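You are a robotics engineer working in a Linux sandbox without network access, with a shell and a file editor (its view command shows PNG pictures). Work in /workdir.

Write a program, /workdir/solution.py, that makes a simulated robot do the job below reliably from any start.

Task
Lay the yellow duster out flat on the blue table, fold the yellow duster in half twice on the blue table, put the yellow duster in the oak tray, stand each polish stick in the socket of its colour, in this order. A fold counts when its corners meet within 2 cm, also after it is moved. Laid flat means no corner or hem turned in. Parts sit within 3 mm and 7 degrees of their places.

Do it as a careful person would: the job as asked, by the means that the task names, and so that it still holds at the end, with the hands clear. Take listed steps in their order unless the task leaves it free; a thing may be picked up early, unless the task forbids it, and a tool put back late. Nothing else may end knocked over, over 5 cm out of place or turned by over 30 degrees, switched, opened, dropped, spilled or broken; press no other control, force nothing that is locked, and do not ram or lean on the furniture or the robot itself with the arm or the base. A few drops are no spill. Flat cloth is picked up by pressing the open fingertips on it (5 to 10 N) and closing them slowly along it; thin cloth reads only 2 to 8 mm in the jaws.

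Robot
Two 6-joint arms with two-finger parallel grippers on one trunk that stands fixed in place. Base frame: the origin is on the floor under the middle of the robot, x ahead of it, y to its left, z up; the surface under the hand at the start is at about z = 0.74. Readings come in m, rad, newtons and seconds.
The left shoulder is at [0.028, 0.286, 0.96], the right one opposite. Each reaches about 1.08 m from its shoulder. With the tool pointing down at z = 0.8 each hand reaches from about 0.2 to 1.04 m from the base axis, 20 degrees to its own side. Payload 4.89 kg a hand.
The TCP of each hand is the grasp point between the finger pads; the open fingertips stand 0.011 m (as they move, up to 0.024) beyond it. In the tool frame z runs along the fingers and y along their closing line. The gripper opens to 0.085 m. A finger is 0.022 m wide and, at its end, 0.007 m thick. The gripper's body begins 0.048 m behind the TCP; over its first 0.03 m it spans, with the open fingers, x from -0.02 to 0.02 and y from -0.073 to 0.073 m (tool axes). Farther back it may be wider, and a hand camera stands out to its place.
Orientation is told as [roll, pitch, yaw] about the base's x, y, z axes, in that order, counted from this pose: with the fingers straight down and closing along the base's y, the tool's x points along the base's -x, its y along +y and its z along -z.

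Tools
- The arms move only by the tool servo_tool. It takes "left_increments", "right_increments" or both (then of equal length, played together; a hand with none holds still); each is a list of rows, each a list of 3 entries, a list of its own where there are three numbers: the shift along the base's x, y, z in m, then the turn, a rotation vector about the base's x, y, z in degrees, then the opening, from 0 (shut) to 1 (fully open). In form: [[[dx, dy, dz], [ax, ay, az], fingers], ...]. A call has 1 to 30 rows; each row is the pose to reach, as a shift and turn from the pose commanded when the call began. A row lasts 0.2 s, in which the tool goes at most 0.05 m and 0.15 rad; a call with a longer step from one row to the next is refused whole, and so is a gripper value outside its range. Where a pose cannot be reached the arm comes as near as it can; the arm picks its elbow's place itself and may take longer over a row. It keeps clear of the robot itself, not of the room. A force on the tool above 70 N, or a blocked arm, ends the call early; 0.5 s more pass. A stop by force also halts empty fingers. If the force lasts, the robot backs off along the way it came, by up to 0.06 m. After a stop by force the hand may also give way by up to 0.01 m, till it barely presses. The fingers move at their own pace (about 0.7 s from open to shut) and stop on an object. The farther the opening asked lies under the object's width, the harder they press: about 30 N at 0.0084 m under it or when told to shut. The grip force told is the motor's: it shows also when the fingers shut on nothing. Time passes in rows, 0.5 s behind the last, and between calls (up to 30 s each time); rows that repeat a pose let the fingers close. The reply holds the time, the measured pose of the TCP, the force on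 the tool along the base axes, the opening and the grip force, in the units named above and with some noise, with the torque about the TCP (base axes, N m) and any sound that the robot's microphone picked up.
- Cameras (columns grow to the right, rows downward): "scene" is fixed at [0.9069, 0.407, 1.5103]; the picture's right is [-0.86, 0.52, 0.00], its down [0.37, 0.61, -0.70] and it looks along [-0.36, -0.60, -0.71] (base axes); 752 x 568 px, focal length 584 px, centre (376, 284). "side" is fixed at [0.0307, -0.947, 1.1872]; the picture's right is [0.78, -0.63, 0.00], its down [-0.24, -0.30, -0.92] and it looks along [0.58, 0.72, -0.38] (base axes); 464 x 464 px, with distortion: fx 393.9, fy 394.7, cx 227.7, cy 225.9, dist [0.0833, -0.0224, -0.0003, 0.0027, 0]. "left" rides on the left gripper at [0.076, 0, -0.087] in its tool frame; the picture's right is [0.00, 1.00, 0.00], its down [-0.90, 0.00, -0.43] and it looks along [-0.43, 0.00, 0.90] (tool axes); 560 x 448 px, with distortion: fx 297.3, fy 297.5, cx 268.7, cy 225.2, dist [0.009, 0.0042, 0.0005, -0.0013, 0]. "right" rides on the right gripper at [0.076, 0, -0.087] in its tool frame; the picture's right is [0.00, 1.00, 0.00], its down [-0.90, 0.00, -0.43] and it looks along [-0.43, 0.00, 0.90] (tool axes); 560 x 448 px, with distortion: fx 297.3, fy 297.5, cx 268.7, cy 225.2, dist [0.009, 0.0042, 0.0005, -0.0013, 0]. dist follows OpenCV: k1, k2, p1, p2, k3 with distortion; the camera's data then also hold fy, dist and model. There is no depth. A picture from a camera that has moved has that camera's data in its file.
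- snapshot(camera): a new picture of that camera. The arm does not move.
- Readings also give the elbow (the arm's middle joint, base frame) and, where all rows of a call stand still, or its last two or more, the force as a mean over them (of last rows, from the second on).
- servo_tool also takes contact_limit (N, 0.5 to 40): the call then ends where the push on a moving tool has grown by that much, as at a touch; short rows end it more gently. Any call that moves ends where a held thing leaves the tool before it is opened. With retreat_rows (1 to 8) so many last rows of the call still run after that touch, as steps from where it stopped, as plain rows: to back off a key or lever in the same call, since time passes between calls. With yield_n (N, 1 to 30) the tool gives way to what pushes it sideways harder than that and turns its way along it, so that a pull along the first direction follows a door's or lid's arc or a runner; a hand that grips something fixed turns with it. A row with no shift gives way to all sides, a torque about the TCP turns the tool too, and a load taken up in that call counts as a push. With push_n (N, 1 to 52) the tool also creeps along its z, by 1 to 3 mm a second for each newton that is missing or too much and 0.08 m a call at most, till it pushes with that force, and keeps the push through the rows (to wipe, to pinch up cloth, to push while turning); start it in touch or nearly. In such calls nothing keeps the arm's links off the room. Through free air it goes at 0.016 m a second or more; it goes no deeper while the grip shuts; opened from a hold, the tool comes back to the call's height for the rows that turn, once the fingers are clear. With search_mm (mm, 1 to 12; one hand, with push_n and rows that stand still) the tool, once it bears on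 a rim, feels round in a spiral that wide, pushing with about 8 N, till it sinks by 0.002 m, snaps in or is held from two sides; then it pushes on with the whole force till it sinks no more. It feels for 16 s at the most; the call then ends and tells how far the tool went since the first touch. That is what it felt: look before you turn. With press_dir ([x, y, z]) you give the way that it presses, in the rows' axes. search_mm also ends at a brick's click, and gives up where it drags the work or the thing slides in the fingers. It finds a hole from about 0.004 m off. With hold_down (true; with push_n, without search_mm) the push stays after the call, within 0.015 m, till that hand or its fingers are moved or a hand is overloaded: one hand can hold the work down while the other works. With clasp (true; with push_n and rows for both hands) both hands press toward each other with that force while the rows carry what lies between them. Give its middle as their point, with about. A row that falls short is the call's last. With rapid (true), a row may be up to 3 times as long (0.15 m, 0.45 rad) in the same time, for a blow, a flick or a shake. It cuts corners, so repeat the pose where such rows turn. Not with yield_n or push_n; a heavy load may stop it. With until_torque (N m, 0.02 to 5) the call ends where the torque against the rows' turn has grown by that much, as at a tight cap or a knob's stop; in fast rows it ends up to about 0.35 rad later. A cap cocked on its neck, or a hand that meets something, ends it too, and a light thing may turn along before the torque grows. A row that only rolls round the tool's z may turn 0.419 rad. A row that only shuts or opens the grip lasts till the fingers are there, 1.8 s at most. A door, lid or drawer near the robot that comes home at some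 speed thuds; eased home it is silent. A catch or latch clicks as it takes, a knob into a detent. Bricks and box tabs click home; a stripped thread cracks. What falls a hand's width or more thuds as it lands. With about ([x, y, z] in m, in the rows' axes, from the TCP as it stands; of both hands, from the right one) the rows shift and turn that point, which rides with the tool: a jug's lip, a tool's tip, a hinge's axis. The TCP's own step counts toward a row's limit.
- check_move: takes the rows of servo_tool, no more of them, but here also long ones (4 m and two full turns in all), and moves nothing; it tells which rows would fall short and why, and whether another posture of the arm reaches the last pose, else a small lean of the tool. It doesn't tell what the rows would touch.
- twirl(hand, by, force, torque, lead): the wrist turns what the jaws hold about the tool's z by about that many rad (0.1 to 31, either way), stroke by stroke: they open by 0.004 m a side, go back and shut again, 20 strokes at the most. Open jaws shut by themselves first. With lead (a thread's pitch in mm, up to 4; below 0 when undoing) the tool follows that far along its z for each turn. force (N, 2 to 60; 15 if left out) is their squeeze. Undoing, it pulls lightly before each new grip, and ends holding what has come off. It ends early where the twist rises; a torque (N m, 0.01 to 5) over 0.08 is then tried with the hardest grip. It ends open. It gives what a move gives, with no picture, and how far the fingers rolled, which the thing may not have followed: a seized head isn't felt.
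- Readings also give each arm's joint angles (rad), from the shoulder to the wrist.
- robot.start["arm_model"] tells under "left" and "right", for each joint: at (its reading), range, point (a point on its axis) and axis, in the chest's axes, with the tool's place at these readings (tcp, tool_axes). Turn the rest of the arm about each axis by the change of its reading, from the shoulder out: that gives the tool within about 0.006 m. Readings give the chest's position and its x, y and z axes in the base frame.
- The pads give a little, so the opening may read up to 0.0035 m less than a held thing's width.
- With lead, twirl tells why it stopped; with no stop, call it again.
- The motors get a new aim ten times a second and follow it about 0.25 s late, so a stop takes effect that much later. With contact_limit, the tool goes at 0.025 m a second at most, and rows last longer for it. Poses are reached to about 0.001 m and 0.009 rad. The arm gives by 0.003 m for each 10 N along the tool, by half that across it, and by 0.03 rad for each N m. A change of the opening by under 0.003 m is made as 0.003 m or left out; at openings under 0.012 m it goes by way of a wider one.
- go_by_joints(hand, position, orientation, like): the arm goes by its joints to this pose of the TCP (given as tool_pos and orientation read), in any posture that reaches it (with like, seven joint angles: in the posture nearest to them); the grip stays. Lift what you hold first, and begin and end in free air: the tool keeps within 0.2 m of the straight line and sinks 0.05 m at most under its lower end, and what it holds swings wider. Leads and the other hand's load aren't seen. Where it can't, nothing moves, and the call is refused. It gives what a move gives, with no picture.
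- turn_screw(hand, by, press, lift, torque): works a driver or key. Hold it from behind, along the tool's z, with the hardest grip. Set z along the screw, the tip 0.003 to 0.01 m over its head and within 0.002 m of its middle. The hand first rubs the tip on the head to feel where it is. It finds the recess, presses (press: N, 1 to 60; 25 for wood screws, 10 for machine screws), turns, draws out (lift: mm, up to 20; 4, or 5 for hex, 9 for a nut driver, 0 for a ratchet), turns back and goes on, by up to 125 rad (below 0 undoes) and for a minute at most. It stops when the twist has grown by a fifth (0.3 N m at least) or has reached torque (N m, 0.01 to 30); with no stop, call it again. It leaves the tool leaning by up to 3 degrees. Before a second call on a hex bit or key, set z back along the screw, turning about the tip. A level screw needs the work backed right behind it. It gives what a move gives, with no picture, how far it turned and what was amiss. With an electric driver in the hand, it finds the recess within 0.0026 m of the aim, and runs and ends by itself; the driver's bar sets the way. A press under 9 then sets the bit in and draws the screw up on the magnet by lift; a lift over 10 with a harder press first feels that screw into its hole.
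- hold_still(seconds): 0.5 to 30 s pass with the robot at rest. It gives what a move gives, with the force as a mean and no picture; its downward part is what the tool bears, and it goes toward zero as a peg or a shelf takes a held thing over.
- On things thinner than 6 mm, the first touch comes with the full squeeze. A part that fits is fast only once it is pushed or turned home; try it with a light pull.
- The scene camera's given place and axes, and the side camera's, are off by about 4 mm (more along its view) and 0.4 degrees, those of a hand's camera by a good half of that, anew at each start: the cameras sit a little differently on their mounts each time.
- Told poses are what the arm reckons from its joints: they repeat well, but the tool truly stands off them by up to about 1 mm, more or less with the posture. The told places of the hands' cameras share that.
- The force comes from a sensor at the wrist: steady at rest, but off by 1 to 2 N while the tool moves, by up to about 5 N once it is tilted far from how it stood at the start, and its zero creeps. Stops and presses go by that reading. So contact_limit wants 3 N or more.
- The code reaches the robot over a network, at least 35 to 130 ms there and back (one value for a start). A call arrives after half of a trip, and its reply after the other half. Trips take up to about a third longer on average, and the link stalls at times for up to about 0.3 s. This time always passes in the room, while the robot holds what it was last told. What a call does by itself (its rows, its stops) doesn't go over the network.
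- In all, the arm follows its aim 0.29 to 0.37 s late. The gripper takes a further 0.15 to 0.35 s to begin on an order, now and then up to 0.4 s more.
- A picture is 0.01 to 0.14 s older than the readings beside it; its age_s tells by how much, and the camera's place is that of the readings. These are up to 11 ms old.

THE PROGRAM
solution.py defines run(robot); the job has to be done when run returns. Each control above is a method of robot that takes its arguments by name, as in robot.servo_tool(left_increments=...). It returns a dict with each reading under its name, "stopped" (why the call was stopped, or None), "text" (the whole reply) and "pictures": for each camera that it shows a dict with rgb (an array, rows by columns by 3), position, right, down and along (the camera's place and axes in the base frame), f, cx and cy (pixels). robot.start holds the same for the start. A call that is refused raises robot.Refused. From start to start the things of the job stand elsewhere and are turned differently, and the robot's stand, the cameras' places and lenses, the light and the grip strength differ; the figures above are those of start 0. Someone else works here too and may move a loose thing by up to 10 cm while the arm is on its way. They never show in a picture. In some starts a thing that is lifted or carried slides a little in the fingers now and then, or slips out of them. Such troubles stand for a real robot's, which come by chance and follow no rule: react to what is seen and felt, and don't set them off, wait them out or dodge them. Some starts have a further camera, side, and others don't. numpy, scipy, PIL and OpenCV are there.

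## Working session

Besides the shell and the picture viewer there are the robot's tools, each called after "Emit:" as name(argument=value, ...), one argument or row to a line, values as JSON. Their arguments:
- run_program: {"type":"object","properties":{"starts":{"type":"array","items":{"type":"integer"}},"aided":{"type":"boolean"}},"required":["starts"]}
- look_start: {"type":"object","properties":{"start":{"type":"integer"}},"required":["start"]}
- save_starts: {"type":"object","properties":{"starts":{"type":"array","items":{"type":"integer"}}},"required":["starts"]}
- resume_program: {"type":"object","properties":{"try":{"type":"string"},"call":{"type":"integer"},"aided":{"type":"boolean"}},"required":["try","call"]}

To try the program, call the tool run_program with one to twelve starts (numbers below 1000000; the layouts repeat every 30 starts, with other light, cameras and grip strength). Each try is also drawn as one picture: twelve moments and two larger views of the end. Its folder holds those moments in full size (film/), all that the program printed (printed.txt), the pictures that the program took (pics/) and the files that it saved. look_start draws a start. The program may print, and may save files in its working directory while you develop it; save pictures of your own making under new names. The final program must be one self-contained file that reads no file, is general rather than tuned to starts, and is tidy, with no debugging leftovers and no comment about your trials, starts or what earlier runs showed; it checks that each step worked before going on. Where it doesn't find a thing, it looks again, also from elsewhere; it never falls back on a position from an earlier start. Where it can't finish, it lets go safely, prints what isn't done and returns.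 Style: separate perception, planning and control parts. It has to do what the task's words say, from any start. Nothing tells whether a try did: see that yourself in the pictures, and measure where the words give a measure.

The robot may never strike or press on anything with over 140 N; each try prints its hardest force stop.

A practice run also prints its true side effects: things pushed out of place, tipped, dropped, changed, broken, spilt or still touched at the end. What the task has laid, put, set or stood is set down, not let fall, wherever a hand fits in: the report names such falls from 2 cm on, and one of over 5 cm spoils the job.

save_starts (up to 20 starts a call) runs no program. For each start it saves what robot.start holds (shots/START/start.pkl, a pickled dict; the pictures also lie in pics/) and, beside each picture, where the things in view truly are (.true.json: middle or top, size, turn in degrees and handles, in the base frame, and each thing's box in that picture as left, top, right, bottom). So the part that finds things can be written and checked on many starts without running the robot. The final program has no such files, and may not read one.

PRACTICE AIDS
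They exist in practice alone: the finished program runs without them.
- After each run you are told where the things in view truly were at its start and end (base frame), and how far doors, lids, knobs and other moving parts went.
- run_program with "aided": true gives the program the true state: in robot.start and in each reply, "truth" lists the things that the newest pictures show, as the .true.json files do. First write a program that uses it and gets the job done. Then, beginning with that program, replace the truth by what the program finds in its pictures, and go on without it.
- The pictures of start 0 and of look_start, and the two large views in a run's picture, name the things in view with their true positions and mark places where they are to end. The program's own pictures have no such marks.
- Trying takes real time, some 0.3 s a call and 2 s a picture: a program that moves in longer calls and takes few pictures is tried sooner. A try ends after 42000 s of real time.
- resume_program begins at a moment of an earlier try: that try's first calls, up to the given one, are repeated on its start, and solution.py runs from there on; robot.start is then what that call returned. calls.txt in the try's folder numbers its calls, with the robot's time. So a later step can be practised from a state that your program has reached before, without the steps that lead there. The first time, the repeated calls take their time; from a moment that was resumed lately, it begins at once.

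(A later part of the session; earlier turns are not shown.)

```bash
cd /workdir && cat src/c_plan.py
```

```text
# ---------------------------------------------------------------------------------------------
# Planning
# ---------------------------------------------------------------------------------------------

class Pose(namedtuple("Pose", "point yaw lean opening")):
    """Where the shut fingertips are, the hand's turn about the vertical, its lean as a level rotation vector,
    and the opening of the jaws."""

    @property
    def axes(self):
        return Rotation.from_rotvec(flat(self.lean)).as_matrix() @ turn(UP, self.yaw) @ TOOL_DOWN

    @property
    def tcp(self):
        return self.point - SHUT_TIPS * self.axes[:, 2]

    @property
    def closing(self):
        return across(toward(self.yaw))

    def moved(self, shift=(0.0, 0.0), rise=0.0):
        return self._replace(point=self.point + flat(shift) + rise * UP)

    def at(self, place, height):
        return self._replace(point=above(place, height))

    def open(self, opening):
        return self._replace(opening=opening)

    def blend(self, other, share):
        return Pose(*(a + (b - a) * share for a, b in zip(self[:3], other[:3])), other.opening)


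NO_LEAN, WORKING_LEAN = np.zeros(2), 0.6
Hold = namedtuple("Hold", "place closing still")        # still points to the finger that is to stay where it is


def tip_retreat(opening):
    """How far the fingertips stand behind their shut place; they swing on links of 57 mm."""
    return 0.05715 - np.sqrt(0.05715 ** 2 - (opening / 2 - 0.0055) ** 2)


def shoulder_pan(hand, pose):
    wrist = pose.tcp - TOOL_LENGTH * pose.axes[:, 2] - SHOULDER[hand]
    return heading(wrist) + SIDE[hand] * np.arcsin(WRIST_OFFSET / max(norm(wrist[:2]), WRIST_OFFSET))


def wrist_joints(hand, pose):
    """The arm's three wrist joints, from the forearm's end to the tool."""
    sideways = flat(across(toward(shoulder_pan(hand, pose))))
    third = pose.tcp - TOOL_LENGTH * pose.axes[:, 2]
    second = third - WRIST_LINK * unit(np.cross(pose.axes[:, 2], sideways))
    return second + WRIST_OFFSET * SIDE[hand] * sideways, second, third


def reach_to_spare(hand, pose):
    """By how much the arm reaches a pose, with its wrist in range and off the table; negative if it does not."""
    pan, wrist = shoulder_pan(hand, pose), wrist_joints(hand, pose)[0]
    span = norm(wrist - SHOULDER[hand])
    return min(UPPER_ARM + FOREARM - 0.02 - span, span - 0.16, wrist[2] - TABLE_Z - 0.13,
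               0.95 - abs(pose.axes[:2, 2] @ across(toward(pan))), WRIST_RANGE - abs(pose.yaw - pan))


def arm_body(hand, pose):
    """Centres and radii of balls that cover the arm, the gripper and its camera."""
    first, second, third = wrist_joints(hand, pose)
    line, inward, link = first - SHOULDER[hand], second - first, unit(third - second)
    ahead = min((UPPER_ARM ** 2 - FOREARM ** 2 + line @ line) / (2 * norm(line)), UPPER_ARM)
    elbow = (SHOULDER[hand] + unit(line) * ahead
             + unit(UP - unit(line) * unit(line)[2]) * np.sqrt(UPPER_ARM ** 2 - ahead ** 2))
    jaws, tool = pose.axes[:, 1] * (0.03 + 0.3 * pose.opening), pose.axes[:, 2]
    knuckles, camera = pose.tcp - 0.055 * tool, pose.tcp + pose.axes @ CAMERA_PLACE
    limbs = [(SHOULDER[hand] + inward, elbow + inward, 0.06), (elbow + inward, elbow, 0.06), (elbow, first, 0.048),
             (first - 0.2 * inward, second, 0.045), (second - 0.02 * link, third, 0.045),
             (third - 0.02 * tool, knuckles - 0.04 * tool, 0.045), (knuckles - jaws, knuckles + jaws, 0.025),
             (knuckles, camera, 0.03)]
    return np.vstack([np.linspace(a, b, 10) for a, b, _ in limbs]), np.repeat([radius for *_, radius in limbs], 10)


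def arm_gap(poses):
    """The least distance between the two arms in these poses."""
    (left, left_radii), (right, right_radii) = (arm_body(hand, poses[hand]) for hand in HANDS)
    return (norm(left[:, None] - right) - left_radii[:, None] - right_radii).min()


def can_follow(ways):
    """Whether the arms reach all waypoints and keep clear of each other along the ways."""
    if any(reach_to_spare(hand, pose) < 0 for hand, way in ways.items() for pose in way):
        return False
    steps = range(len(ways["left"]) - 1) if len(ways) == 2 else ()
    return all(arm_gap({hand: way[k].blend(way[k + 1], share) for hand, way in ways.items()}) > 0.022
               for k in steps for share in (0, 0.5, 1))


def can_work(ways):
    """Whether the arms can follow ways on the table, where the hands must not lean far."""
    return can_follow(ways) and all(norm(pose.lean) < WORKING_LEAN + 0.02 for way in ways.values() for pose in way)


def leaning(hand, pose, most=0.9, axis=None):
    """The pose leaned toward the shoulder, or away, as little as the arm needs, about a given axis if so; or None."""
    axis = across(unit(SHOULDER[hand][:2] - pose.point[:2])) if axis is None else axis
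    for angle in sorted(np.arange(-most, most + 1e-6, 0.03), key=abs):
        if reach_to_spare(hand, leaned := pose._replace(lean=pose.lean + axis * angle)) > 0:
            return leaned
    return None


def reaching(hand, pose):
    return leaning(hand, pose) or pose


def nearer_hand(place):
    return min(HANDS, key=lambda hand: norm(place - SHOULDER[hand][:2]))


def rest_pose(hand):
    return Pose(np.array([0.42, 0.55 * SIDE[hand], TABLE_Z + 0.32]), 0.0, NO_LEAN, FULL_OPENING)


def look_pose(hand, place, distance, yaw):
    """The pose from which the hand camera sees a place from this far, as steeply as the arm allows, and its slant."""
    outward = across(unit(SHOULDER[hand][:2] - place))
    for slant in np.arange(0, 1.0, 0.04):
        pose = Pose(np.zeros(3), yaw, across(toward(yaw)) * -np.arcsin(CLEAR_SIGHT[0]) + outward * slant, FULL_OPENING)
        camera = above(place, 0) - distance * pose.axes @ CLEAR_SIGHT
        pose = pose._replace(point=camera - pose.axes @ (CAMERA_PLACE - SHUT_TIPS * UP))
        if reach_to_spare(hand, pose) > 0:
            break
    return pose, slant


def best_look_pose(hand, place, distance, yaw_now):
    options = [look_pose(hand, place, distance, yaw) for yaw in (0, -np.pi / 2, np.pi / 2)]
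    return min(options, key=lambda option: option[1] + 0.06 * abs(option[0].yaw - yaw_now))[0]


def half_turn(hand, place, along=None):
    """Two yaws, half a turn apart and within the wrist's range; square to a direction if one is given."""
    first = shoulder_pan(hand, Pose(above(place, 0), 0, NO_LEAN, 0)) - np.pi / 2
    if along is not None:
        first += wrap(heading(along) - first, np.pi / 2)
    return first, first + np.pi


def survey_places(table):
    middle, size = table.mean(0), np.ptp(table, axis=0)
    return [middle + size * share for share in ((-0.2, 0.25), (0.2, 0.25), (0.2, -0.25), (-0.2, -0.25))]


# The duster

PINCH_OPENING, DEEP_OPENING, DRAG_OPENING = 0.046, 0.06, 0.03
PINCH_PUSH, DEEP_PUSH, HEM_PUSH = 7, 10, 5          # take the top layer, both layers of the strip, the second crease
HANG_HEIGHT, OVERHANG = 0.4, 0.06


class Lane(namedtuple("Lane", "near middle reach")):
    """The strip, from the table's near edge on, in which the duster is laid out and folded.

    reach tells how far into it both hands get.
    """

    LENGTH, HALF_WIDTH, SPAN = 0.45, 0.23, 0.26

    def at(self, run, offset=0.0):
        return np.array([self.near + run, self.middle + offset])

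    @property
    def home(self):
        """Where the duster is turned and folded."""
        return self.at(max(self.reach / 2, 0.185))

    @property
    def facing(self):
        """The heading at which both hands best take a hem; in a short lane the far arm gets the nearer end."""
        return -0.6 * np.sign(self.middle) * (self.reach < self.LENGTH - 0.06)

    def border(self, margin=0.0, beyond=0.0):
        length = self.LENGTH + beyond
        return box(self.at(length / 2), AHEAD, length + 2 * margin, 2 * (self.HALF_WIDTH + margin))

    def for_span(self, span):
        """The lane shifted so that hands which are closer together need not reach farther."""
        slack = max(self.SPAN - span, 0) / 2 * (self.reach < self.LENGTH)
        return self._replace(middle=self.middle - np.clip(self.middle, -slack, slack))


def plan_lane(table, tray, stand):
    """The lane most nearly ahead of the robot that is free of the tray and the stand."""
    (near, right), (_, left) = table.min(0), table.max(0)
    taken = np.vstack([tray.border(), stand.border()])[:, 1]
    middles = [y for y in np.arange(right + Lane.HALF_WIDTH, left - Lane.HALF_WIDTH, 0.01)
               if not taken.min() - Lane.HALF_WIDTH < y < taken.max() + Lane.HALF_WIDTH]
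    if not middles:
        raise Trouble("there is no room to lay the duster out")
    lane = Lane(near, min(middles, key=lambda y: abs(y - np.clip(0, right + 0.42, left - 0.42))), Lane.LENGTH)
    while lane.reach > 0.25 and not can_work(track_ways([(lane.at(lane.reach), 0)] * 2, Lane.SPAN, 0, cameras_out(0))):
        lane = lane._replace(reach=lane.reach - 0.01)
    return lane


def splay(offset):
    """The lean that keeps a hand's wrist off its partner's; offset leads from their middle to the hand."""
    return across(unit(offset)) * 4 * max(0, 0.1 - norm(offset))


def press_poses(holds, opening, yaws):
    """Poses with both open fingertips on the table at each hold, or None; they may only lean about the closing line."""
    middle, poses = np.mean([hold.place for hold in holds.values()], 0), {}
    for hand, hold in holds.items():
        yaw = yaws[hand] + wrap(heading(hold.closing) - np.pi / 2 - yaws[hand], np.pi)
        lean = hold.closing * (splay(hold.place - middle) @ hold.closing)
        poses[hand] = leaning(hand, Pose(above(hold.place, 0), yaw, lean, opening), WORKING_LEAN, hold.closing)
    feasible = None not in poses.values() and can_follow({hand: [pose] * 2 for hand, pose in poses.items()})
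    return poses if feasible else None


def carry_pose(hand, middle, offset, height, yaw, lean=NO_LEAN):
    return reaching(hand, Pose(above(middle + offset, height), yaw, lean + splay(offset), 0))


def cameras_out(facing):
    """The yaws of two hands side by side that close along the heading which they face."""
    return {hand: facing - SIDE[hand] * np.pi / 2 for hand in HANDS}


def facing_of(left, right):
    """The heading that two hands at these places face."""
    return wrap(heading(left - right) - np.pi / 2)


def hold_at_tip(outline, tip, closing, partner=None):
    """The hold nearest to a tip with both fingertips on the cloth, closing as nearly as wanted; or None.

    The finger toward a partner hold stays where it is, since the cloth between the two cannot give.
    """
    spots = Grid(tip.place, 0.05, 0.002).places.reshape(-1, 2)
    options = []
    for swing in np.radians(np.arange(-180, 180, 22.5)):
        line = toward(heading(closing) + swing)
        pads = [line * reach + across(line) * edge for reach in (0, PINCH_OPENING + FINGER_THICKNESS) for edge in (-0.009, 0.009)]
        good = spots[np.min([outline.depth(spots + pad) for pad in pads], 0) > 0.005]
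        if len(good):
            spot = good[np.argmin(norm(good - tip.place))]
            still = line * (partner is not None and line @ unit(partner - spot) > 0.3)
            hold = Hold(spot + line * (PINCH_OPENING + FINGER_THICKNESS) / 2, line, still)
            options.append((norm(spot - tip.place) + 0.02 * abs(wrap(swing, np.pi)), hold))
    return min(options, key=lambda option: option[0])[1] if options else None


def pair_merit(outline, a, b):
    """How much two tips look like the ends of one of the duster's hems."""
    span = norm(a.place - b.place)
    straight = np.exp(-(outline.bow(a.index, b.index) / 0.027) ** 2)
    hem = straight * min(span / CLOTH_SIDE, 1) / (1 + 0.3 * outline.roughness(a.place, b.place, 0.04) ** 2)
    return (a.merit * b.merit * (0.6 + 0.6 * hem) + 0.15 * (a.merit + b.merit) + 0.3 * span
            + hem * (0.15 + 1.2 * max(a.merit, b.merit) ** 2) - 8 * max(0, span - CLOTH_SIDE - 0.02))


def is_near(place, places, reach):
    return any(norm(place - other) < reach for other in places)


def hem_pairs(outline, held, missed, turn_cost):
    """Pairs of tips for the right and the left hand, the most promising first.

    The two places that were held last count for less, and so does any place where a pinch missed.
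    """
    pairs = [(a, b) for a, b in permutations(outline.tips, 2)
             if len(outline.stretch(a.index, b.index)) <= len(outline.points) / 2]
    for tip, sense in product(outline.tips, (1, -1)):
        if tip.merit > 0.35:
            pairs.append((tip, outline.hem_end(tip, sense))[::sense])

    def rank(pair):
        return (turn_cost * (abs(facing_of(pair[1].place, pair[0].place)) > 1.4) - pair_merit(outline, *pair)
                + 0.5 * all(is_near(tip.place, held, 0.09) for tip in pair)
                + 0.3 * sum(is_near(tip.place, missed, 0.05) for tip in pair))

    return sorted((pair for pair in pairs if norm(pair[0].place - pair[1].place) > 0.13), key=rank)[:12]


def clear_of(place, obstacles, margin):
    return all(depth_in(border, place) < -margin for border in obstacles)


def swing_ways(start, place, height, facing, yaws):
    """Ways that lift the cloth and bring it over a place; two hands turn about their middle to face a heading."""
    places = {hand: pose.point[:2] for hand, pose in start.items()}
    middle = np.mean(list(places.values()), 0)
    angle = facing - facing_of(**places) if len(start) == 2 else 0
    return {hand: [carry_pose(hand, middle + (place - middle) * share, turned(places[hand] - middle, angle * share),
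                              min(height, 0.3 + share), pose.yaw + (yaws[hand] - pose.yaw) * share)
                   for share in (0, 1 / 3, 2 / 3, 1)] for hand, pose in start.items()}


def track_ways(track, span, facing, yaws, trail=0.0):
    """Ways along a track of places and heights for one hand, or for two that are a span apart.

    trail leans the hands so that their fingers point back along the cloth.
    """
    leftward = across(toward(facing))
    return {hand: [carry_pose(hand, place, leftward * SIDE[hand] * span / 2, height, yaw, leftward * trail)
                   for place, height in track] for hand, yaw in yaws.items()}


Lift = namedtuple("Lift", "holds poses")


def pair_lift(outline, right, left, lane):
    """The lift by two tips, or None if the arms cannot do it.

    The fingers close across the hem and the same face stays up: turning it over would leave the hem folded in.
    """
    closing = across(unit(left.place - right.place))
    holds = {"left": hold_at_tip(outline, left, closing, right.place),
             "right": hold_at_tip(outline, right, closing, left.place)}
    if None in holds.values() or abs(facing := facing_of(holds["left"].place, holds["right"].place)) > 1.75:
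        return None
    poses = press_poses(holds, PINCH_OPENING, cameras_out(facing))
    if poses is None:
        return None
    shut = {hand: pose.moved(holds[hand].still * PINCH_OPENING / 2).open(0) for hand, pose in poses.items()}
    ways = swing_ways(shut, lane.at(0.05), HANG_HEIGHT, 0, cameras_out(0))
    return Lift(holds, poses) if can_follow({hand: [poses[hand], shut[hand], *ways[hand]] for hand in HANDS}) else None


def one_hand_lifts(outline, missed):
    """The ways of lifting the duster by one tip, the most promising first, and at last by its middle."""
    tips = sorted(outline.tips, key=lambda tip: is_near(tip.place, missed, 0.05) - tip.merit)
    holds = [hold_at_tip(outline, tip, side) for tip in tips for side in tip.sides]
    for hold in filter(None, holds + [Hold(outline.place, closing, np.zeros(2)) for closing in (LEFTWARD, AHEAD)]):
        hand = nearer_hand(hold.place)
        if poses := press_poses({hand: hold}, PINCH_OPENING, {hand: 0}):
            yield Lift({hand: hold}, poses)


def side_toward(along, wanted):
    """Of the four sides of a square with this axis, the one that faces most nearly the wanted way."""
    return max((turned(along, k * np.pi / 2) for k in range(4)), key=wanted.dot)


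def laying_track(start, direction, profile):
    """Places and heights along which hanging cloth is lowered and drawn out; profile lists (run, height)."""
    return [(start + direction * run, height) for run, height in profile]


def track_over_edge(lane):
    """Down in front of the table, then low across it: its edge strips out corners and hems that are turned in."""
    return laying_track(lane.at(0), AHEAD, [(-OVERHANG, HANG_HEIGHT), (-OVERHANG, 0.05), (0, 0.03),
                                            (lane.reach, 0.03), (lane.reach, 0.005)])


def track_aslant(lane, hand):
    """Down at 45 degrees and across the lane, so that the duster's two ends lie one to each hand."""
    start, end = lane.at(0.06, -0.14 * SIDE[hand]), lane.at(lane.reach - 0.03, 0.18 * SIDE[hand])
    return laying_track(start, end - start, [(0, HANG_HEIGHT), (0.8, 0.05), (1, 0.03), (1, 0.005)])


def drag_ways(spots, centre, shift, angle):
    """Ways for hands that press on spots of the duster, shift it and turn it about a centre; None if they cannot."""
    middle = np.mean(list(spots.values()), 0)
    facing = facing_of(**spots) if len(spots) == 2 else 0
    ways = {hand: [carry_pose(hand, centre + shift * share + turned(middle - centre, angle * share),
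                              turned(spot - middle, angle * share), 0, facing + angle * share).open(DRAG_OPENING)
                   for share in np.linspace(0, 1, 2 + int(abs(angle) / 0.3))] for hand, spot in spots.items()}
    return ways if can_work(ways) else None


def plan_slide(outline, shift):
    """Ways that press on the duster as near its two leading corners as they can, so that it is drawn; or None."""
    direction = unit(shift)
    inner = outline.points + unit(outline.place - outline.points) * 0.05
    right, left = sorted((inner[np.argmax(inner @ (direction + side * across(direction)))] for side in (1, -1)),
                         key=LEFTWARD.dot)
    middle = (left + right) / 2
    for back in np.arange(0, 0.13, 0.03):
        spots = {"left": left - back * direction, "right": right - back * direction}
        if all(outline.depth(spot) > 0.01 for spot in spots.values()) and (ways := drag_ways(spots, middle, shift, 0)):
            return ways
    spot = inner[np.argmin(norm(inner - middle))]
    return drag_ways({nearer_hand(spot): spot}, spot, shift, 0)


def plan_turn(outline, angle, goal, has_room):
    """Ways for two pressing hands that bring the duster to a goal and turn it by as much of an angle as they can."""
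    options = []
    for facing in np.linspace(-1.2, 1.2, 13):
        line = outline.place + np.outer(np.arange(0.16, -0.16, -0.005), across(toward(facing)))
        line = [spot for spot in line[outline.depth(line) > 0.027] if has_room(spot)]
        if line and (span := norm(line[0] - line[-1])) > 0.13:
            for part in {np.clip(angle, -limit - facing, limit - facing) for limit in (1.2, 0.7, 0.2)}:
                if part * np.sign(angle) >= min(abs(angle), 0.7):
                    options.append((max(abs(angle - part), 0.5) - 3 * span, {"left": line[0], "right": line[-1]}, part))
    ways = (drag_ways(spots, outline.place, goal - outline.place, part)
            for _, spots, part in sorted(options, key=lambda option: option[0]))
    return next(filter(None, ways), None)


def smoothing_strokes(outline):
    """A hand and its way for each corner: out along the diagonal, just over the cloth, which lays a curl down."""
    strokes = []
    for corner in outline.frame():
        hand, outward = nearer_hand(corner), unit(corner - outline.place)
        yaw = wrap(heading(outward) + np.pi / 2, np.pi)
        way = [reaching(hand, Pose(above(corner + outward * run, 0.005), yaw, NO_LEAN, 0.014)) for run in (-0.055, 0.012)]
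        strokes.append((hand, [pose.moved(rise=0.018 * np.sin(norm(pose.lean))) for pose in way]))
    return sorted(strokes, key=lambda stroke: stroke[0])


FOLD_HEIGHT, FOLD_SLANT = 0.155, 0.8
FOLD_TRAIL = 0.6                                    # layers that bend together slide on each other; this bends them less
FOLD_PROFILE = [(-0.126, FOLD_HEIGHT), (-0.106, 0.105), (0.004, 0.03), (0.074, 0.015)]
TRAY_PROFILE = [(-0.14, FOLD_HEIGHT), (-0.1, 0.14), (-0.04, 0.12), (0.0, 0.085), (0.04, 0.04), (0.066, 0.02), (0.066, 0.014)]


Fold = namedtuple("Fold", "track facing opening push hem_side")


def crease_holds(outline, hem_side):
    """Holds at both ends of the next crease: across a strip, or as nearly across the lane as a square allows.

    On the side where the hems of the first fold lie on each other, the hold is farther in, so as to take both.
    """
    frame = outline.frame()
    middles = (frame + np.roll(frame, -1, 0)) / 2
    lines = middles - np.roll(middles, 2, 0)
    line = unit(max((line for line in lines if norm(line) < 1.3 * norm(lines).min()), key=LEFTWARD.dot))
    holds = {}
    for hand in HANDS:
        outward = line * SIDE[hand]
        inset = 0.021 if outward @ hem_side > 0 else 0.016
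        holds[hand] = Hold(outline.edge_point(frame.mean(0), outward) - outward * inset, across(line), np.zeros(2))
    return holds


def first_fold(lane):
    """Laid aslant if both hands can then take the second crease."""
    for facing in (FOLD_SLANT, -FOLD_SLANT, 0.0):
        track = laying_track(lane.home, toward(facing), FOLD_PROFILE)
        second = facing - np.copysign(np.pi / 2, facing)
        holds = {hand: Hold(lane.home + across(toward(second)) * SIDE[hand] * 0.055, toward(second), None) for hand in HANDS}
        if (can_work(track_ways(track, Lane.SPAN, facing, cameras_out(facing)))
                and press_poses(holds, DEEP_OPENING, cameras_out(second))):
            break
    return Fold(track, facing, PINCH_OPENING, PINCH_PUSH, np.zeros(2))


def second_fold(lane, first):
    """Laid over the table's edge, which presses the stiffer halves of the strip together."""
    end = min(lane.home[0] - lane.near + 0.06, 0.76 - lane.near)
    track = laying_track(lane.at(0), AHEAD, [(0.05, 0.2), (-OVERHANG - 0.015, 0.2), (-OVERHANG - 0.015, 0.04), (0, 0.02),
                                             (end, 0.016)])
    return Fold(track, 0.0, DEEP_OPENING, DEEP_PUSH, -toward(first.facing))


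# The sticks

GRIP_HEIGHT, STICK_OPENING = 0.033, 0.046


def stick_pose(place, yaw, tilt, height=GRIP_HEIGHT, opening=STICK_OPENING):
    """The pose whose pads meet an upright stick; tilt leans the hand about its closing line."""
    pose = Pose(np.zeros(3), yaw, across(toward(yaw)) * tilt, opening)
    return pose._replace(point=above(place, height + 0.011) + 0.011 * pose.axes[:, 2])


def room_for_fingers(pose, things):
    """The least gap between the open fingers and the points of other things."""
    if not len(things):
        return 1.0
    reach = pose.closing * (pose.opening / 2 + 0.008)
    return gap_to_segment(things, pose.point[:2] - reach, pose.point[:2] + reach).min() - 0.013


def plan_stick_grasp(hand, place, things, yaw_wanted, most_tilt=0.7):
    """The yaw and tilt with which a hand takes an upright stick with room for its fingers, and their cost; or None."""
    options = []
    for yaw in np.radians(np.arange(-120, 121, 15)):
        tilt = next((t for t in -np.arange(0, most_tilt + 1e-6, 0.05)
                     if reach_to_spare(hand, stick_pose(place, yaw, t).moved(rise=0.08)) > 0), None)
        if tilt is not None:
            cramped = max(0, 0.015 - room_for_fingers(stick_pose(place, yaw, tilt), things))
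            options.append((100 * cramped + abs(tilt) + 0.05 * abs(yaw - yaw_wanted), yaw, tilt))
    return min(options, default=None)


def plan_set_down(hand, places, yaw, tilt, things):
    """The first of the places where a stick held at this tilt can be stood, with the pose for it; or None."""
    for place in places:
        for swing in np.radians((0, 20, -20, 45, -45, 70, -70, 90, -90)):
            pose = stick_pose(place, yaw + swing, tilt)
            body = [place + toward(pose.yaw) * np.sin(tilt) * back for back in (0, 0.2)]
            roomy = not len(things) or abs(tilt) < 0.5 or gap_to_segment(things, *body).min() > 0.06
            if roomy and min(reach_to_spare(hand, pose), reach_to_spare(hand, pose.moved(rise=0.08))) > 0:
                return place, pose
    return None


def free_places(table, things, keep_out):
    """Places on the table where a stick can stand and be taken again."""
    low, high = table.min(0) + 0.045, table.max(0) - (0.1, 0.045)
    places = map(np.array, product(*(np.arange(a, b, 0.02) for a, b in zip(low, high))))
    return [place for place in places
            if clear_of(place, keep_out, 0) and (not len(things) or norm(things - place).min() > 0.06)]


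def reaches_upright(hand, place):
    return reach_to_spare(hand, stick_pose(place, 0, 0).moved(rise=0.09)) > 0


def passes(start, end, things):
    return len(things) > 0 and gap_to_segment(things, start, end).min() < 0.05


def carrying_height(start, end, things, sticks):
    """How far a stick is raised on its way: no more than it takes to clear what is near."""
    return 0.09 if passes(start, end, sticks) else 0.046 if passes(start, end, things) else 0.006


def socket_look_pose(hand, socket, yaw):
    """The pose, with a held stick clear of the others, in which the hand camera is right over a socket."""
    return reaching(hand, stick_pose(socket + toward(yaw) * CAMERA_PLACE[0], yaw, 0).moved(rise=0.085))


def way_to_socket(pose, socket, yaw, things):
    """Just off the table toward the socket for as far as nothing is near, and then up."""
    start = pose.point[:2]
    shares = [share for share in np.linspace(0, 1, 30)
              if not passes(start, start + (socket - start) * share, things)]
    last = pose.moved((socket - start) * max(shares, default=0))._replace(yaw=yaw if shares else pose.yaw)
    return [pose.moved(rise=0.006), last.moved(rise=0.006), last.moved(rise=0.085)]


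def plan_righting(stick, things):
    """Hand, grasp pose and tilt after a quarter turn for a lying stick, the roomiest first.

    The hand leans by 30 degrees toward the end that will be on top, and by 60 degrees the other way once it stands.
    """
    options = []
    for hand, end, whole_turns in product(HANDS, (1, -1), (0, 1, -1)):
        top = stick.axis * end
        yaw = heading(-top) + 2 * np.pi * whole_turns
        pose = stick_pose(stick.place + top * 0.012, yaw, -np.pi / 6, height=0.006)
        if min(reach_to_spare(hand, pose), reach_to_spare(hand, pose.moved(rise=0.1))) > 0:
            options.append((min(room_for_fingers(pose, things), 0.02) - 0.002 * abs(yaw), hand, pose))
    return [(hand, pose, np.pi / 3) for _, hand, pose in sorted(options, key=lambda option: -option[0])]
```

```bash
cd /workdir && cat src/d_control.py src/z_dev.py dev/xp.py dev/entry.py dev/queue.txt
```

```text
# ---------------------------------------------------------------------------------------------
# Control
# ---------------------------------------------------------------------------------------------

ROW_TIME, ROW_SHIFT, ROW_TURN, ROWS_PER_CALL = 0.2, 0.044, 0.135, 30
TRAVEL_HEIGHT = 0.11
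ARM_GIVE = 0.0003                                   # for each newton along the tool
RIDGE_SIDE, LAYERS_PUSH = 0.017, 10


class Arms:
    """Moves both arms through poses and reads their sensors and cameras."""

    def __init__(self, robot):
        self.robot, self.state = robot, robot.start
        self.opening = {hand: min(self.width(hand), FULL_OPENING) for hand in HANDS}
        self.camera_offset = {hand: np.zeros(2) for hand in HANDS}

    def width(self, hand):
        return self.state[hand + "_grip_width"]

    def squeeze(self, hand):
        return self.state[hand + "_finger_force"]

    def pose(self, hand):
        axes = Rotation.from_euler("xyz", self.state[hand + "_orientation"]).as_matrix() @ TOOL_DOWN
        lean = unit(np.cross(-UP, axes[:, 2])) * np.arccos(np.clip(-axes[2, 2], -1, 1))
        yaw = heading(-(Rotation.from_rotvec(-lean).as_matrix() @ axes)[:, 0])
        pose = Pose(self.state[hand + "_tool_pos"] + SHUT_TIPS * axes[:, 2], yaw, lean[:2], self.opening[hand])
        pan = shoulder_pan(hand, pose)
        return pose._replace(yaw=pan + wrap(yaw - pan))

    def view(self, camera):
        picture = self.robot.snapshot(camera=camera)["pictures"][camera]
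        return View(picture, self.camera_offset.get(camera, (0, 0)), camera in HANDS)

    def increments(self, rows):
        """The rows of poses as the robot takes them."""
        arguments = {}
        for hand, poses in rows.items():
            now = self.pose(hand)
            arguments[hand + "_increments"] = [
                [(pose.tcp - now.tcp).tolist(),
                 Rotation.from_matrix(pose.axes @ now.axes.T).as_rotvec(degrees=True).tolist(),
                 float(np.clip(pose.opening / FULL_OPENING, 0, 1))] for pose in poses]
        return arguments

    def play(self, rows, **options):
        """Runs one call with a pose for each row; returns why it was stopped, or None."""
        self.state = self.robot.servo_tool(**self.increments(rows), **options)
        self.opening.update({hand: poses[-1].opening for hand, poses in rows.items()})
        if self.state["stopped"] and "as was asked" not in self.state["stopped"]: log("STOP", self.state["stopped"].split(";")[0][11:90])  #dbg
        return self.state["stopped"]

    def next_rows(self, ways, speed):
        """One call's rows from the present poses along the ways, and how many waypoints they pass."""
        rows, passed, turned = {hand: [] for hand in ways}, 0, 0.0
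        last = {hand: self.pose(hand) for hand in ways}
        for goals in zip(*ways.values()):
            goals = dict(zip(ways, goals))
            shift = max(norm(goals[hand].point - last[hand].point) for hand in ways)
            angle = max(np.hypot(goals[hand].yaw - last[hand].yaw, norm(goals[hand].lean - last[hand].lean))
                        for hand in ways)
            count = int(max(shift / min(ROW_SHIFT, speed * ROW_TIME), angle / ROW_TURN)) + 1
            for k in range(1, count + 1):
                turned += angle / count
                if turned > 2.9 or len(next(iter(rows.values()))) == ROWS_PER_CALL:
                    return rows, passed
                for hand in ways:
                    rows[hand].append(last[hand].blend(goals[hand], k / count))
            last, passed = goals, passed + 1
        return rows, passed

    def move(self, ways, speed=0.22, **options):
        """Takes each hand through its waypoints, all in step; returns why it ended early, or None."""
        while next(iter(ways.values())):
            rows, passed = self.next_rows(ways, speed)
            if stopped := self.play(rows, **options):
                return stopped
            ends = {hand: poses[-1] for hand, poses in rows.items()}
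            if not self.stands_at(ends):
                log("SHORT", [(h, self.pose(h).point, rows[h][-1].point) for h in ways])  #dbg
                self.play(self.next_rows({hand: [pose] for hand, pose in ends.items()}, speed / 2)[0], **options)
                if not self.stands_at(ends):
                    return "fell short"
            ways = {hand: way[passed:] for hand, way in ways.items()}
        return None

    def stands_at(self, poses):
        return all(norm(self.pose(hand).point - pose.point) < 0.015 for hand, pose in poses.items())

    def rise(self, hands):
        """Lifts low hands straight up."""
        poses = {hand: self.pose(hand) for hand in hands}
        ways = {hand: [reaching(hand, pose.at(pose.point, TRAVEL_HEIGHT))] for hand, pose in poses.items()
                if pose.point[2] < TABLE_Z + TRAVEL_HEIGHT - 0.02}
        if ways:
            self.move(ways)

    def travel(self, goals):
        """Brings empty hands to their goals over everything on the table; a hand without a goal goes to rest."""
        idle = {hand: rest_pose(hand) for hand in HANDS
                if hand not in goals and norm(self.pose(hand).point - rest_pose(hand).point) > 0.05}
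        self.rise(HANDS)
        if idle and goals and norm(self.pose("left").point - self.pose("right").point) < 0.4:
            self.move({hand: [self.pose(hand).blend(pose, 0.6)] for hand, pose in idle.items()})
        over = {hand: reaching(hand, pose.at(pose.point, max(pose.point[2] - TABLE_Z, TRAVEL_HEIGHT)))
                for hand, pose in goals.items()}
        ways = {**{hand: [over[hand], goals[hand]] for hand in goals}, **{hand: [pose] * 2 for hand, pose in idle.items()}}
        return self.move(ways) if ways else None

    def set_jaws(self, hands, opening):
        return self.play({hand: [self.pose(hand).open(opening)] for hand in hands})

    def touch_down(self, poses):
        """Sets open fingertips down on the cloth; False if they cannot get there."""
        if self.travel({hand: pose.moved(rise=0.035) for hand, pose in poses.items()}):
            return False
        low = {hand: [pose.moved(rise=0.003 + 0.011 * np.sin(norm(pose.lean)) - tip_retreat(pose.opening))]
               for hand, pose in poses.items()}
        self.move(low, contact_limit=6)
        return all(self.pose(hand).point[2] < TABLE_Z + 0.025 for hand in poses)

    def pinch(self, holds, push, firmly=True):
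        """Presses the fingertips on the cloth and shuts them slowly along it; returns the hands that got some.

        Jaws that stall ease off and shut again, unless the hold need not be firm: that may let layers escape.
        """
        start = {hand: self.pose(hand) for hand in holds}
        wide = min(pose.opening for pose in start.values())
        openings = [wide] * 8 + list(np.arange(wide - 0.006, 0.0135, -0.006)) + [0, 0]
        self.play({hand: [start[hand].moved(hold.still * (wide - w) / 2).open(w) for w in openings]
                   for hand, hold in holds.items()}, push_n=push)
        log("pinch", [(h, round(self.width(h) * 1e3, 1), self.squeeze(h)) for h in holds])  #dbg
        for hand in holds:
            for _ in range(4 * firmly):
                if self.squeeze(hand) < 15 and self.holds_cloth(hand):
                    self.play({hand: [self.pose(hand).open(w) for w in (self.width(hand) + 0.0035, 0, 0)]}, push_n=push)
                    log("again", hand, round(self.width(hand) * 1e3, 1), self.squeeze(hand))  #dbg
        return [hand for hand in holds if self.holds_cloth(hand) and self.squeeze(hand) > (9 if firmly else 2)]

    def pinch_layers(self, hands):
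        """Raises a ridge of all layers between the pressing fingertips, lifts them clear and shuts them on it.

        Fingertips that went on pressing would draw the top layer farther than the one below.
        Returns the hands that got some cloth.
        """
        narrow = self.opening[hands[0]] - 2 * RIDGE_SIDE
        for _ in range(3):
            if not self.play({hand: [self.pose(hand).open(w) for w in np.interp(range(15), (6, 13), (self.width(hand), narrow))]
                              for hand in hands}, push_n=LAYERS_PUSH):
                break
        clear = {hand: self.pose(hand).moved(rise=0.0045) for hand in hands}
        self.play({hand: [pose.moved(rise=ARM_GIVE * LAYERS_PUSH)] * 2 for hand, pose in clear.items()})
        for _ in range(3):
            if not self.play({hand: [pose.open(w) for w in (narrow, narrow, 0.02, 0.014, 0, 0)] for hand, pose in clear.items()}):
                break
        log("pinch", [(h, round(self.width(h) * 1e3, 1), self.squeeze(h), round((self.pose(h).point[2] - TABLE_Z) * 1e3, 1)) for h in hands])  #dbg
        return [hand for hand in hands if self.holds_cloth(hand)]

    def drag(self, ways):
        """Slides the cloth over the table under lightly pressing fingertips."""
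        if self.touch_down({hand: way[0] for hand, way in ways.items()}):
            self.move({hand: [pose.at(pose.point, self.pose(hand).point[2] - TABLE_Z) for pose in way[:1] * 4 + way]
                       for hand, way in ways.items()}, 0.075, push_n=3)
        self.rise(ways)

    def stroke(self, hand, way):
        """Goes down to the start of a low way and along it."""
        if not self.travel({hand: way[0].moved(rise=0.03)}) and not self.move({hand: way[:1]}, contact_limit=4):
            self.move({hand: way[1:]}, 0.05)

    def draw_taut(self, ways):
        """Moves the hands apart along their ways until the cloth between them pulls."""
        for _ in range(3):
            stopped = self.move(ways, contact_limit=3.5)
            if not stopped or self.state["right_ft_force"][1] - self.state["left_ft_force"][1] > 2.5:
                return

    def holds_cloth(self, hand):
        return self.opening[hand] == 0 and self.width(hand) > 0.0009

    def holds_stick(self, hand):
        return self.opening[hand] == 0 and abs(self.width(hand) - 2 * STICK_RADIUS) < 0.007

    def carry_cloth(self, ways, speed):
        """Follows the ways to their end even if a hand loses its hold, so that the cloth is laid and not dropped."""
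        for _ in range(3):
            if not self.move(ways, speed):
                break
            hand, way = next(iter(ways.items()))
            here = self.pose(hand).point
            gaps = [gap_to_segment(here, a.point, b.point) for a, b in zip(way, way[1:])]
            passed = int(np.argmin(gaps)) + 1 if gaps and min(gaps) < 0.02 else 0
            ways = {hand: way[passed:] for hand, way in ways.items()}
        return all(self.holds_cloth(hand) for hand in ways)

    def let_go(self, hands, opening=0.03):
        self.set_jaws(hands, opening)
        self.rise(hands)

    def slip_off(self, hands):
        """Opens leaning hands a little and draws them back along their fingers."""
        self.set_jaws(hands, 0.02)
        poses = {hand: self.pose(hand) for hand in hands}
        self.move({hand: [reaching(hand, pose._replace(point=pose.point - 0.035 * pose.axes[:, 2]))]
                   for hand, pose in poses.items()}, 0.06)

    def withdraw(self):
        """Sets down whatever is still held and takes both hands to rest."""
        if shut := [hand for hand in HANDS if self.opening[hand] == 0]:
            self.move({hand: [self.pose(hand).at(self.pose(hand).point, 0.005)] for hand in shut}, contact_limit=4)
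            self.let_go(shut, STICK_OPENING)
        self.travel({})



# ===================== dev harness =====================
import os, sys, time, json, traceback
_LOG = open("log.txt", "a") if "runs" in os.getcwd() else sys.stdout
_S = {"t": 0, "truth": [], "n": 0, "t0": time.time()}
def _r(x):
    if isinstance(x, (np.ndarray, float, np.floating)): return np.round(x, 3).tolist()
    if isinstance(x, dict): return {k: _r(v) for k, v in x.items()}
    if isinstance(x, (list, tuple)): return [_r(v) for v in x]
    return x
def log(*a): print("[%5.1f|%4d|%d]" % (_S["t"], time.time() - _S["t0"], _S.get("calls", 0)), *[_r(x) for x in a], file=_LOG, flush=True)
def truth_of(name):
    t = next((t for t in _S["truth"] or [] if t["name"] == name), None)
    return t and (t["centre"], t.get("tilt"))
def peek(arms, cam): arms.robot.snapshot(camera=cam)
def _cloth(): return next((t for t in _S["truth"] or [] if t["name"] == "yellow duster"), None)
def log_cloth(o):
    c = _cloth(); k = o.corners(); p = np.array([x.place for x in k])
    log("CLOTH pic%d cover %.2f rect %d x %d fill %.2f whole %d" % (_S["n"], o.cover, o.length * 1e3, o.width * 1e3, o.area / o.length / o.width, o.whole),
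        "sides", np.int32(norm(p - np.roll(p, 1, 0)) * 1e3), "diag", np.int32(norm(p[:2] - p[2:]) * 1e3), "blunt", np.int32([x.bluntness * 1e3 for x in k]), "ang", np.int32([np.degrees(x.angle) for x in k]))
    if c:
        oc = np.array(c["own_corners"]); D = norm(oc[:, None] - oc[None])
        log("   true open %.2f top %d" % (c["lies_open"], (c["top_z"] - .74) * 1e3), "gaps", np.int32(D[np.triu_indices(4, 1)] * 1e3), "z", np.int32((oc[:, 2] - .74) * 1e3))
    _S["outline"] = o; _draw()
def _draw(lift=None):
    o = _S["outline"]; v = View(_S["pic"]); g = Grid(o.place, 0.24, 0.001)
    px = np.float32(v.project(np.dstack([g.places, np.full(g.places.shape[:2], TABLE_Z + .003)])))
    im = cv2.remap(_S["pic"]["rgb"], px[..., 0], px[..., 1], cv2.INTER_LINEAR)[..., ::-1].copy()
    u = lambda p: tuple(int(x) for x in ((np.array(p[:2]) - g.start) / g.step)[::-1])
    for t in o.tips: cv2.putText(im, "%d" % (t.merit * 9.99), u(t.place - unit(t.sides[0] + t.sides[1]) * .012), 0, .5, (0, 0, 0), 1)
    if _cloth():
        for i, k in enumerate(_cloth()["own_corners"]): cv2.circle(im, u(k), 3 + int(abs(k[2] - .74) * 300), (0, 0, 255), 1 if k[2] > .745 else -1)
    for h in (lift.holds.values() if lift else []):
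        for s in (1, -1): c = h.place + h.closing * s * .0265; cv2.line(im, u(c + across(h.closing) * .011), u(c - across(h.closing) * .011), (255, 0, 0), 4)
    cv2.imwrite("c%03d.jpg" % _S["n"], im)
def log_lift(lift): log("LIFT", {h: (p.point[:2], p.yaw, norm(p.lean)) for h, p in lift.poses.items()}); _draw(lift)
class _Robot:
    def __init__(s, robot):
        s._r = robot; s.Refused = robot.Refused; s.start = dict(robot.start)
        if "left_tool_pos" not in s.start: s.start.update(robot.hold_still(seconds=0.5))
        if len(s.start.get("pictures") or {}) < 3: s.start["pictures"] = {"scene": robot.snapshot(camera="scene")["pictures"]["scene"]}
    def __getattr__(s, name):
        def call(**kw):
            r = getattr(s._r, name)(**kw); _S["t"] = r.get("t", _S["t"]); _S["calls"] = _S.get("calls", 0) + 1
            if name == "snapshot":
                _S["n"] += 1; _S["truth"] = r.get("truth"); _S["pic"] = p = r["pictures"][kw["camera"]]
                d = {k: (v.tolist() if isinstance(v, np.ndarray) else v) for k, v in p.items() if k != "rgb"}; d["truth"] = _S["truth"]
                f = "p%03d_%s" % (_S["n"], kw["camera"]); cv2.imwrite(f + ".png", p["rgb"][..., ::-1]); json.dump(d, open(f + ".json", "w"))
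            return r
        return call
_run = run
def run(robot):
    sys.path.insert(0, "/workdir/dev"); ns = dict(globals())
    try:
        exec(open("/workdir/dev/entry.py").read(), ns); ns["entry"](_Robot(robot))
    except Exception: log(traceback.format_exc()[-900:])
    log("END")
import glob
mm = lambda X: np.int32(np.round(np.array(X) * 1e3)).tolist()
def setup(robot):
    global arms, scene, cw, sticks
    arms = Arms(robot); n = int(os.getcwd().split('start')[1].split('_')[0]) % 30; T = {}
    for f in glob.glob('/workdir/shots/%d/pics/*.true.json' % n):
        for t in json.load(open(f))['things']: T[t['name']] = t
    scene = Scene.__new__(Scene); scene.arms = arms; scene.sticks = {}; tb = np.array(T['blue table']['top'][:2])
    scene.table = box(tb, AHEAD, .68, 1.21); scene.tray = Tray(np.array(T['duster tray']['top'][:2]), toward(wrap(np.radians(T['duster tray']['yaw']), np.pi / 2)))
    sp = np.array(T['polish stick stand']['centre'][:2]) if 'polish stick stand' in T else tb - (.01, .29)
    scene.stand = Stand(sp, LEFTWARD, {c: sp + LEFTWARD * (k - 1.5) * SOCKET_PITCH for k, c in enumerate(COLOURS)})
    scene.note_sticks = lambda views: None
    sticks = StickWork(arms, scene); cw = ClothWork(arms, scene, sticks)
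def truth(cam='scene'):
    for c in (cam, 'left', 'right', 'scene'):
        peek(arms, c)
        if _cloth(): return np.array(_cloth()['own_corners']) - TABLE_Z * UP, _cloth()['top_z'] - TABLE_Z
    return np.zeros((4, 3)), 0
def layers(A, f):
    """corner indices: near top, near bottom, far bottom, far top"""
    order = np.argsort(A[:, :2] @ f); near, far = order[:2], order[2:]
    return [i for i in near if i in TOP] + [i for i in near if i not in TOP] + [i for i in far if i not in TOP] + [i for i in far if i in TOP]
def report(tag, L, u=AHEAD, cam='scene'):
    B, top = truth(cam); X = B[L] - B[L[1:3]].mean(0)
    log(tag, 'x', mm(X[:, :2] @ u), 'y', mm(X[:, :2] @ across(u)), 'z', mm(B[L, 2]), 'top', mm(top), 'g%d' % (norm(B[:, None] - B).max() * 1e3))
    return B
def gather(tag, A, L, f):
    B, top = truth(); d = (B - A)[L][:, :2] @ f * np.array([1, 1, -1, -1])
    log(tag, 'gather', mm(d), 'top', mm(top), 'w', [round(arms.width(h) * 1e3, 1) for h in HANDS], 'sq', [arms.squeeze(h) for h in HANDS], 'fz', [arms.state[h + '_ft_force'][2] for h in HANDS])
def strip(offset=(0.001175, -0.001016)):
    global A, L, F, O
    arms.camera_offset['left'] = np.array(offset); A, _ = truth('left')
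    O = scene.cloth = scene.cloth_in(arms.view('left')); F = toward(-FOLD_SLANT + 0.0); L = layers(A, F)
def holds2(insets):
    holds = crease_holds(O, np.zeros(2)); line = unit(holds['left'].place - holds['right'].place)
    return {h: holds[h]._replace(place=holds[h].place - SIDE[h] * line * (insets[k] - 0.016)) for k, h in enumerate(HANDS)}
def poses2(holds, opening, leans):
    lies = facing_of(holds['left'].place, holds['right'].place); line = across(toward(lies))
    return {h: Pose(above(holds[h].place, 0), cameras_out(lies)[h], across(line * SIDE[h]) * leans[k], opening) for k, h in enumerate(HANDS)}
def staged(opening=.06, push=10, insets=(.016, .021), leans=(.17, .17)):
    holds = holds2(insets); poses = poses2(holds, opening, leans); log('gap', arm_gap(poses)); arms.touch_down(poses)
    arms.play({h: [arms.pose(h)] * 8 for h in HANDS}, push_n=push); gather('press', A, L, F)
    for w in list(np.arange(opening - .012, .011, -.012)) + [0]:
        arms.play({h: [arms.pose(h).open(x) for x in ((w + .006, w, w) if w else (0, 0))] for h in HANDS}, push_n=push); gather('w%d' % (w * 1e3), A, L, F); peek(arms, 'right')
    arms.move({h: [arms.pose(h).moved(rise=.03)] for h in HANDS}); gather('lift', A, L, F); peek(arms, 'right'); peek(arms, 'left')
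def pinch2(hands, opening, push, gath, extra, step=.006):
    start = {h: arms.pose(h) for h in hands}; until = opening - 2 * gath
    for k in range(3):
        n = int((max(min(arms.width(h), opening) for h in hands) - until) / step) + 2
        ws = {h: [min(arms.width(h), opening)] * 7 + list(np.linspace(min(arms.width(h), opening), until, n)[1:]) + [until] for h in hands}
        if not arms.play({h: [arms.pose(h).open(w) for w in ws[h]] for h in hands}, push_n=push): break
    if VERB: gather('gath', A, L, F)
    up = {h: arms.pose(h).moved(rise=push * .0003 + extra) for h in hands}
    arms.play({h: [up[h].open(w) for w in [until] * 2 + list(np.arange(until - .006, .0135, -.006)) + [0, 0, 0]] for h in hands})
    if VERB: gather('shut', A, L, F); log('h', [mm(arms.pose(h).point[2] - TABLE_Z) for h in hands])
VERB = True
def lay2(trail=.6, release='slip', end_h=.016):
    fold = second_fold(cw.lane, first_fold(cw.lane)); span, yaws = cw.span(), cameras_out(0)
    track = fold.track[:-1] + [(fold.track[-1][0], end_h)]
    cw.swing(*track[0], 0, yaws); B, _ = truth(); log('hang z', mm(B[L, 2] - B[L[1:3], 2].mean()), 'w', [round(arms.width(h) * 1e3, 1) for h in HANDS])
    arms.carry_cloth(track_ways(track, span, 0, yaws, trail), 0.08); report('held', L)
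    if release == 'slip': arms.slip_off(HANDS); arms.rise(HANDS)
    else: arms.let_go(HANDS)
    report('free', L)
def fold2(opening=.06, push=10, gath=.018, extra=.002, insets=(.016, .021), leans=(.1, .1), lay=True, **kw):
    holds = holds2(insets); poses = poses2(holds, opening, leans); arms.touch_down(poses)
    pinch2(HANDS, opening, push, gath, extra); peek(arms, 'right'); peek(arms, 'left')
    if lay: lay2(**kw)
    else: arms.move({h: [arms.pose(h).moved(rise=.04)] for h in HANDS}); gather('lift', A, L, F)
def fold3(opening=.06, insets=(.022, .022), leans=(.12, .12), tray=True, **kw):
    holds = holds2(insets); poses = poses2(holds, opening, leans); arms.touch_down(poses)
    arms.pinch_layers(HANDS); gather('shut', A, L, F); lay2(**kw)
    if tray: stow()
def stow():
    ClothWork.put_in_tray.__globals__['is_folded'] = lambda o, n: True
    scene.locate_cloth(cw.lane.home, 0.42, 0.006, 'left'); report('table', L, cam='left'); log(cw.put_in_tray()); report('tray', L, -LEFTWARD, 'right')
def staged2(opening=.06, push=10, gath=.017, rise=.0075, insets=(.022, .022), leans=(.12, .12)):
    def shot(tag): gather(tag, A, L, F); peek(arms, 'right'); peek(arms, 'left')
    holds = holds2(insets); poses = poses2(holds, opening, leans); arms.touch_down(poses); narrow = opening - 2 * gath
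    for _ in range(3):
        if not arms.play({h: [arms.pose(h).open(w) for w in np.interp(range(15), (6, 13), (arms.width(h), narrow))] for h in HANDS}, push_n=push): break
    shot('gath')
    arms.play({h: [arms.pose(h).moved(rise=rise)] * 2 for h in HANDS}); log('h', [mm(arms.pose(h).point[2] - TABLE_Z) for h in HANDS]); shot('rise')
    clear = {h: arms.pose(h).at(arms.pose(h).point, rise - .001) for h in HANDS}
    for w in (.019, .013, 0):
        arms.play({h: [clear[h].open(w)] * 3 for h in HANDS}); shot('w%d' % (w * 1e3))
    arms.move({h: [arms.pose(h).moved(rise=.04)] for h in HANDS}); shot('lift')
def shot(tag): gather(tag, A, L, F); peek(arms, 'right'); peek(arms, 'left')
def tent(opening=.056, push=10, insets=(.021, .064), leans=(.15, .3), lift=.03, hb=.012, wb=.05, lay=True, tray=True, **kw):
    holds = holds2(insets); poses = poses2(holds, opening, leans); log('gap', arm_gap(poses))
    arms.touch_down({'left': poses['left']}); arms.pinch({'left': holds['left']}, push); gather('A', A, L, F)
    arms.move({'left': [arms.pose('left').moved(rise=lift)]}, .05)
    B = poses['right'].open(wb)
    arms.move({'right': [B.moved(rise=.12), B.moved(rise=.06)]}); shot('lifted')
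    arms.move({'right': [B.moved(rise=hb)]}, .05); shot('down')
    arms.play({'right': [B.moved(rise=hb).open(w) for w in list(np.arange(wb, .0135, -.006)) + [0, 0]]}); shot('B')
    arms.move({'right': [B.moved(rise=lift + .01).open(0)], 'left': [arms.pose('left').moved(rise=.01)]}, .05); shot('level')
    if lay: lay2(**kw)
    if lay and tray: stow()
def profile(place, hand='right'):
    """low view along the second crease from the hand's side"""
    s = SIDE[hand]
    p = Pose(above(place + LEFTWARD * s * .10, .075), s * np.pi / 2, across(LEFTWARD * s) * 0.0, FULL_OPENING)
    p = Pose(above(place + LEFTWARD * s * .075, .07), -s * np.pi / 2, across(LEFTWARD * s) * 1.0, FULL_OPENING)
    log('reach', reach_to_spare(hand, p)); arms.travel({hand: p}); peek(arms, hand)
def folded(order=(2, 3, 0, 1), offset=(0.001175, -0.001016)):
    global L
    L = list(order); arms.camera_offset['left'] = np.array(offset)
    o = scene.locate_cloth(cw.lane.home, 0.42, 0.006, 'left'); report('table', L, cam='left'); return o
def entry(robot):
    exec(open('/workdir/dev/xp.py').read(), globals())
    q = open('/workdir/dev/queue.txt').read().strip().split('\n')
    open('/workdir/dev/queue.txt', 'w').write('\n'.join(q[1:]))
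    log("EXP", q[0]); setup(robot); exec(q[0], globals())
o=folded(); e=o.edge_point(o.place,AHEAD)-.02*AHEAD; profile(e,'right'); profile(e,'left')
```

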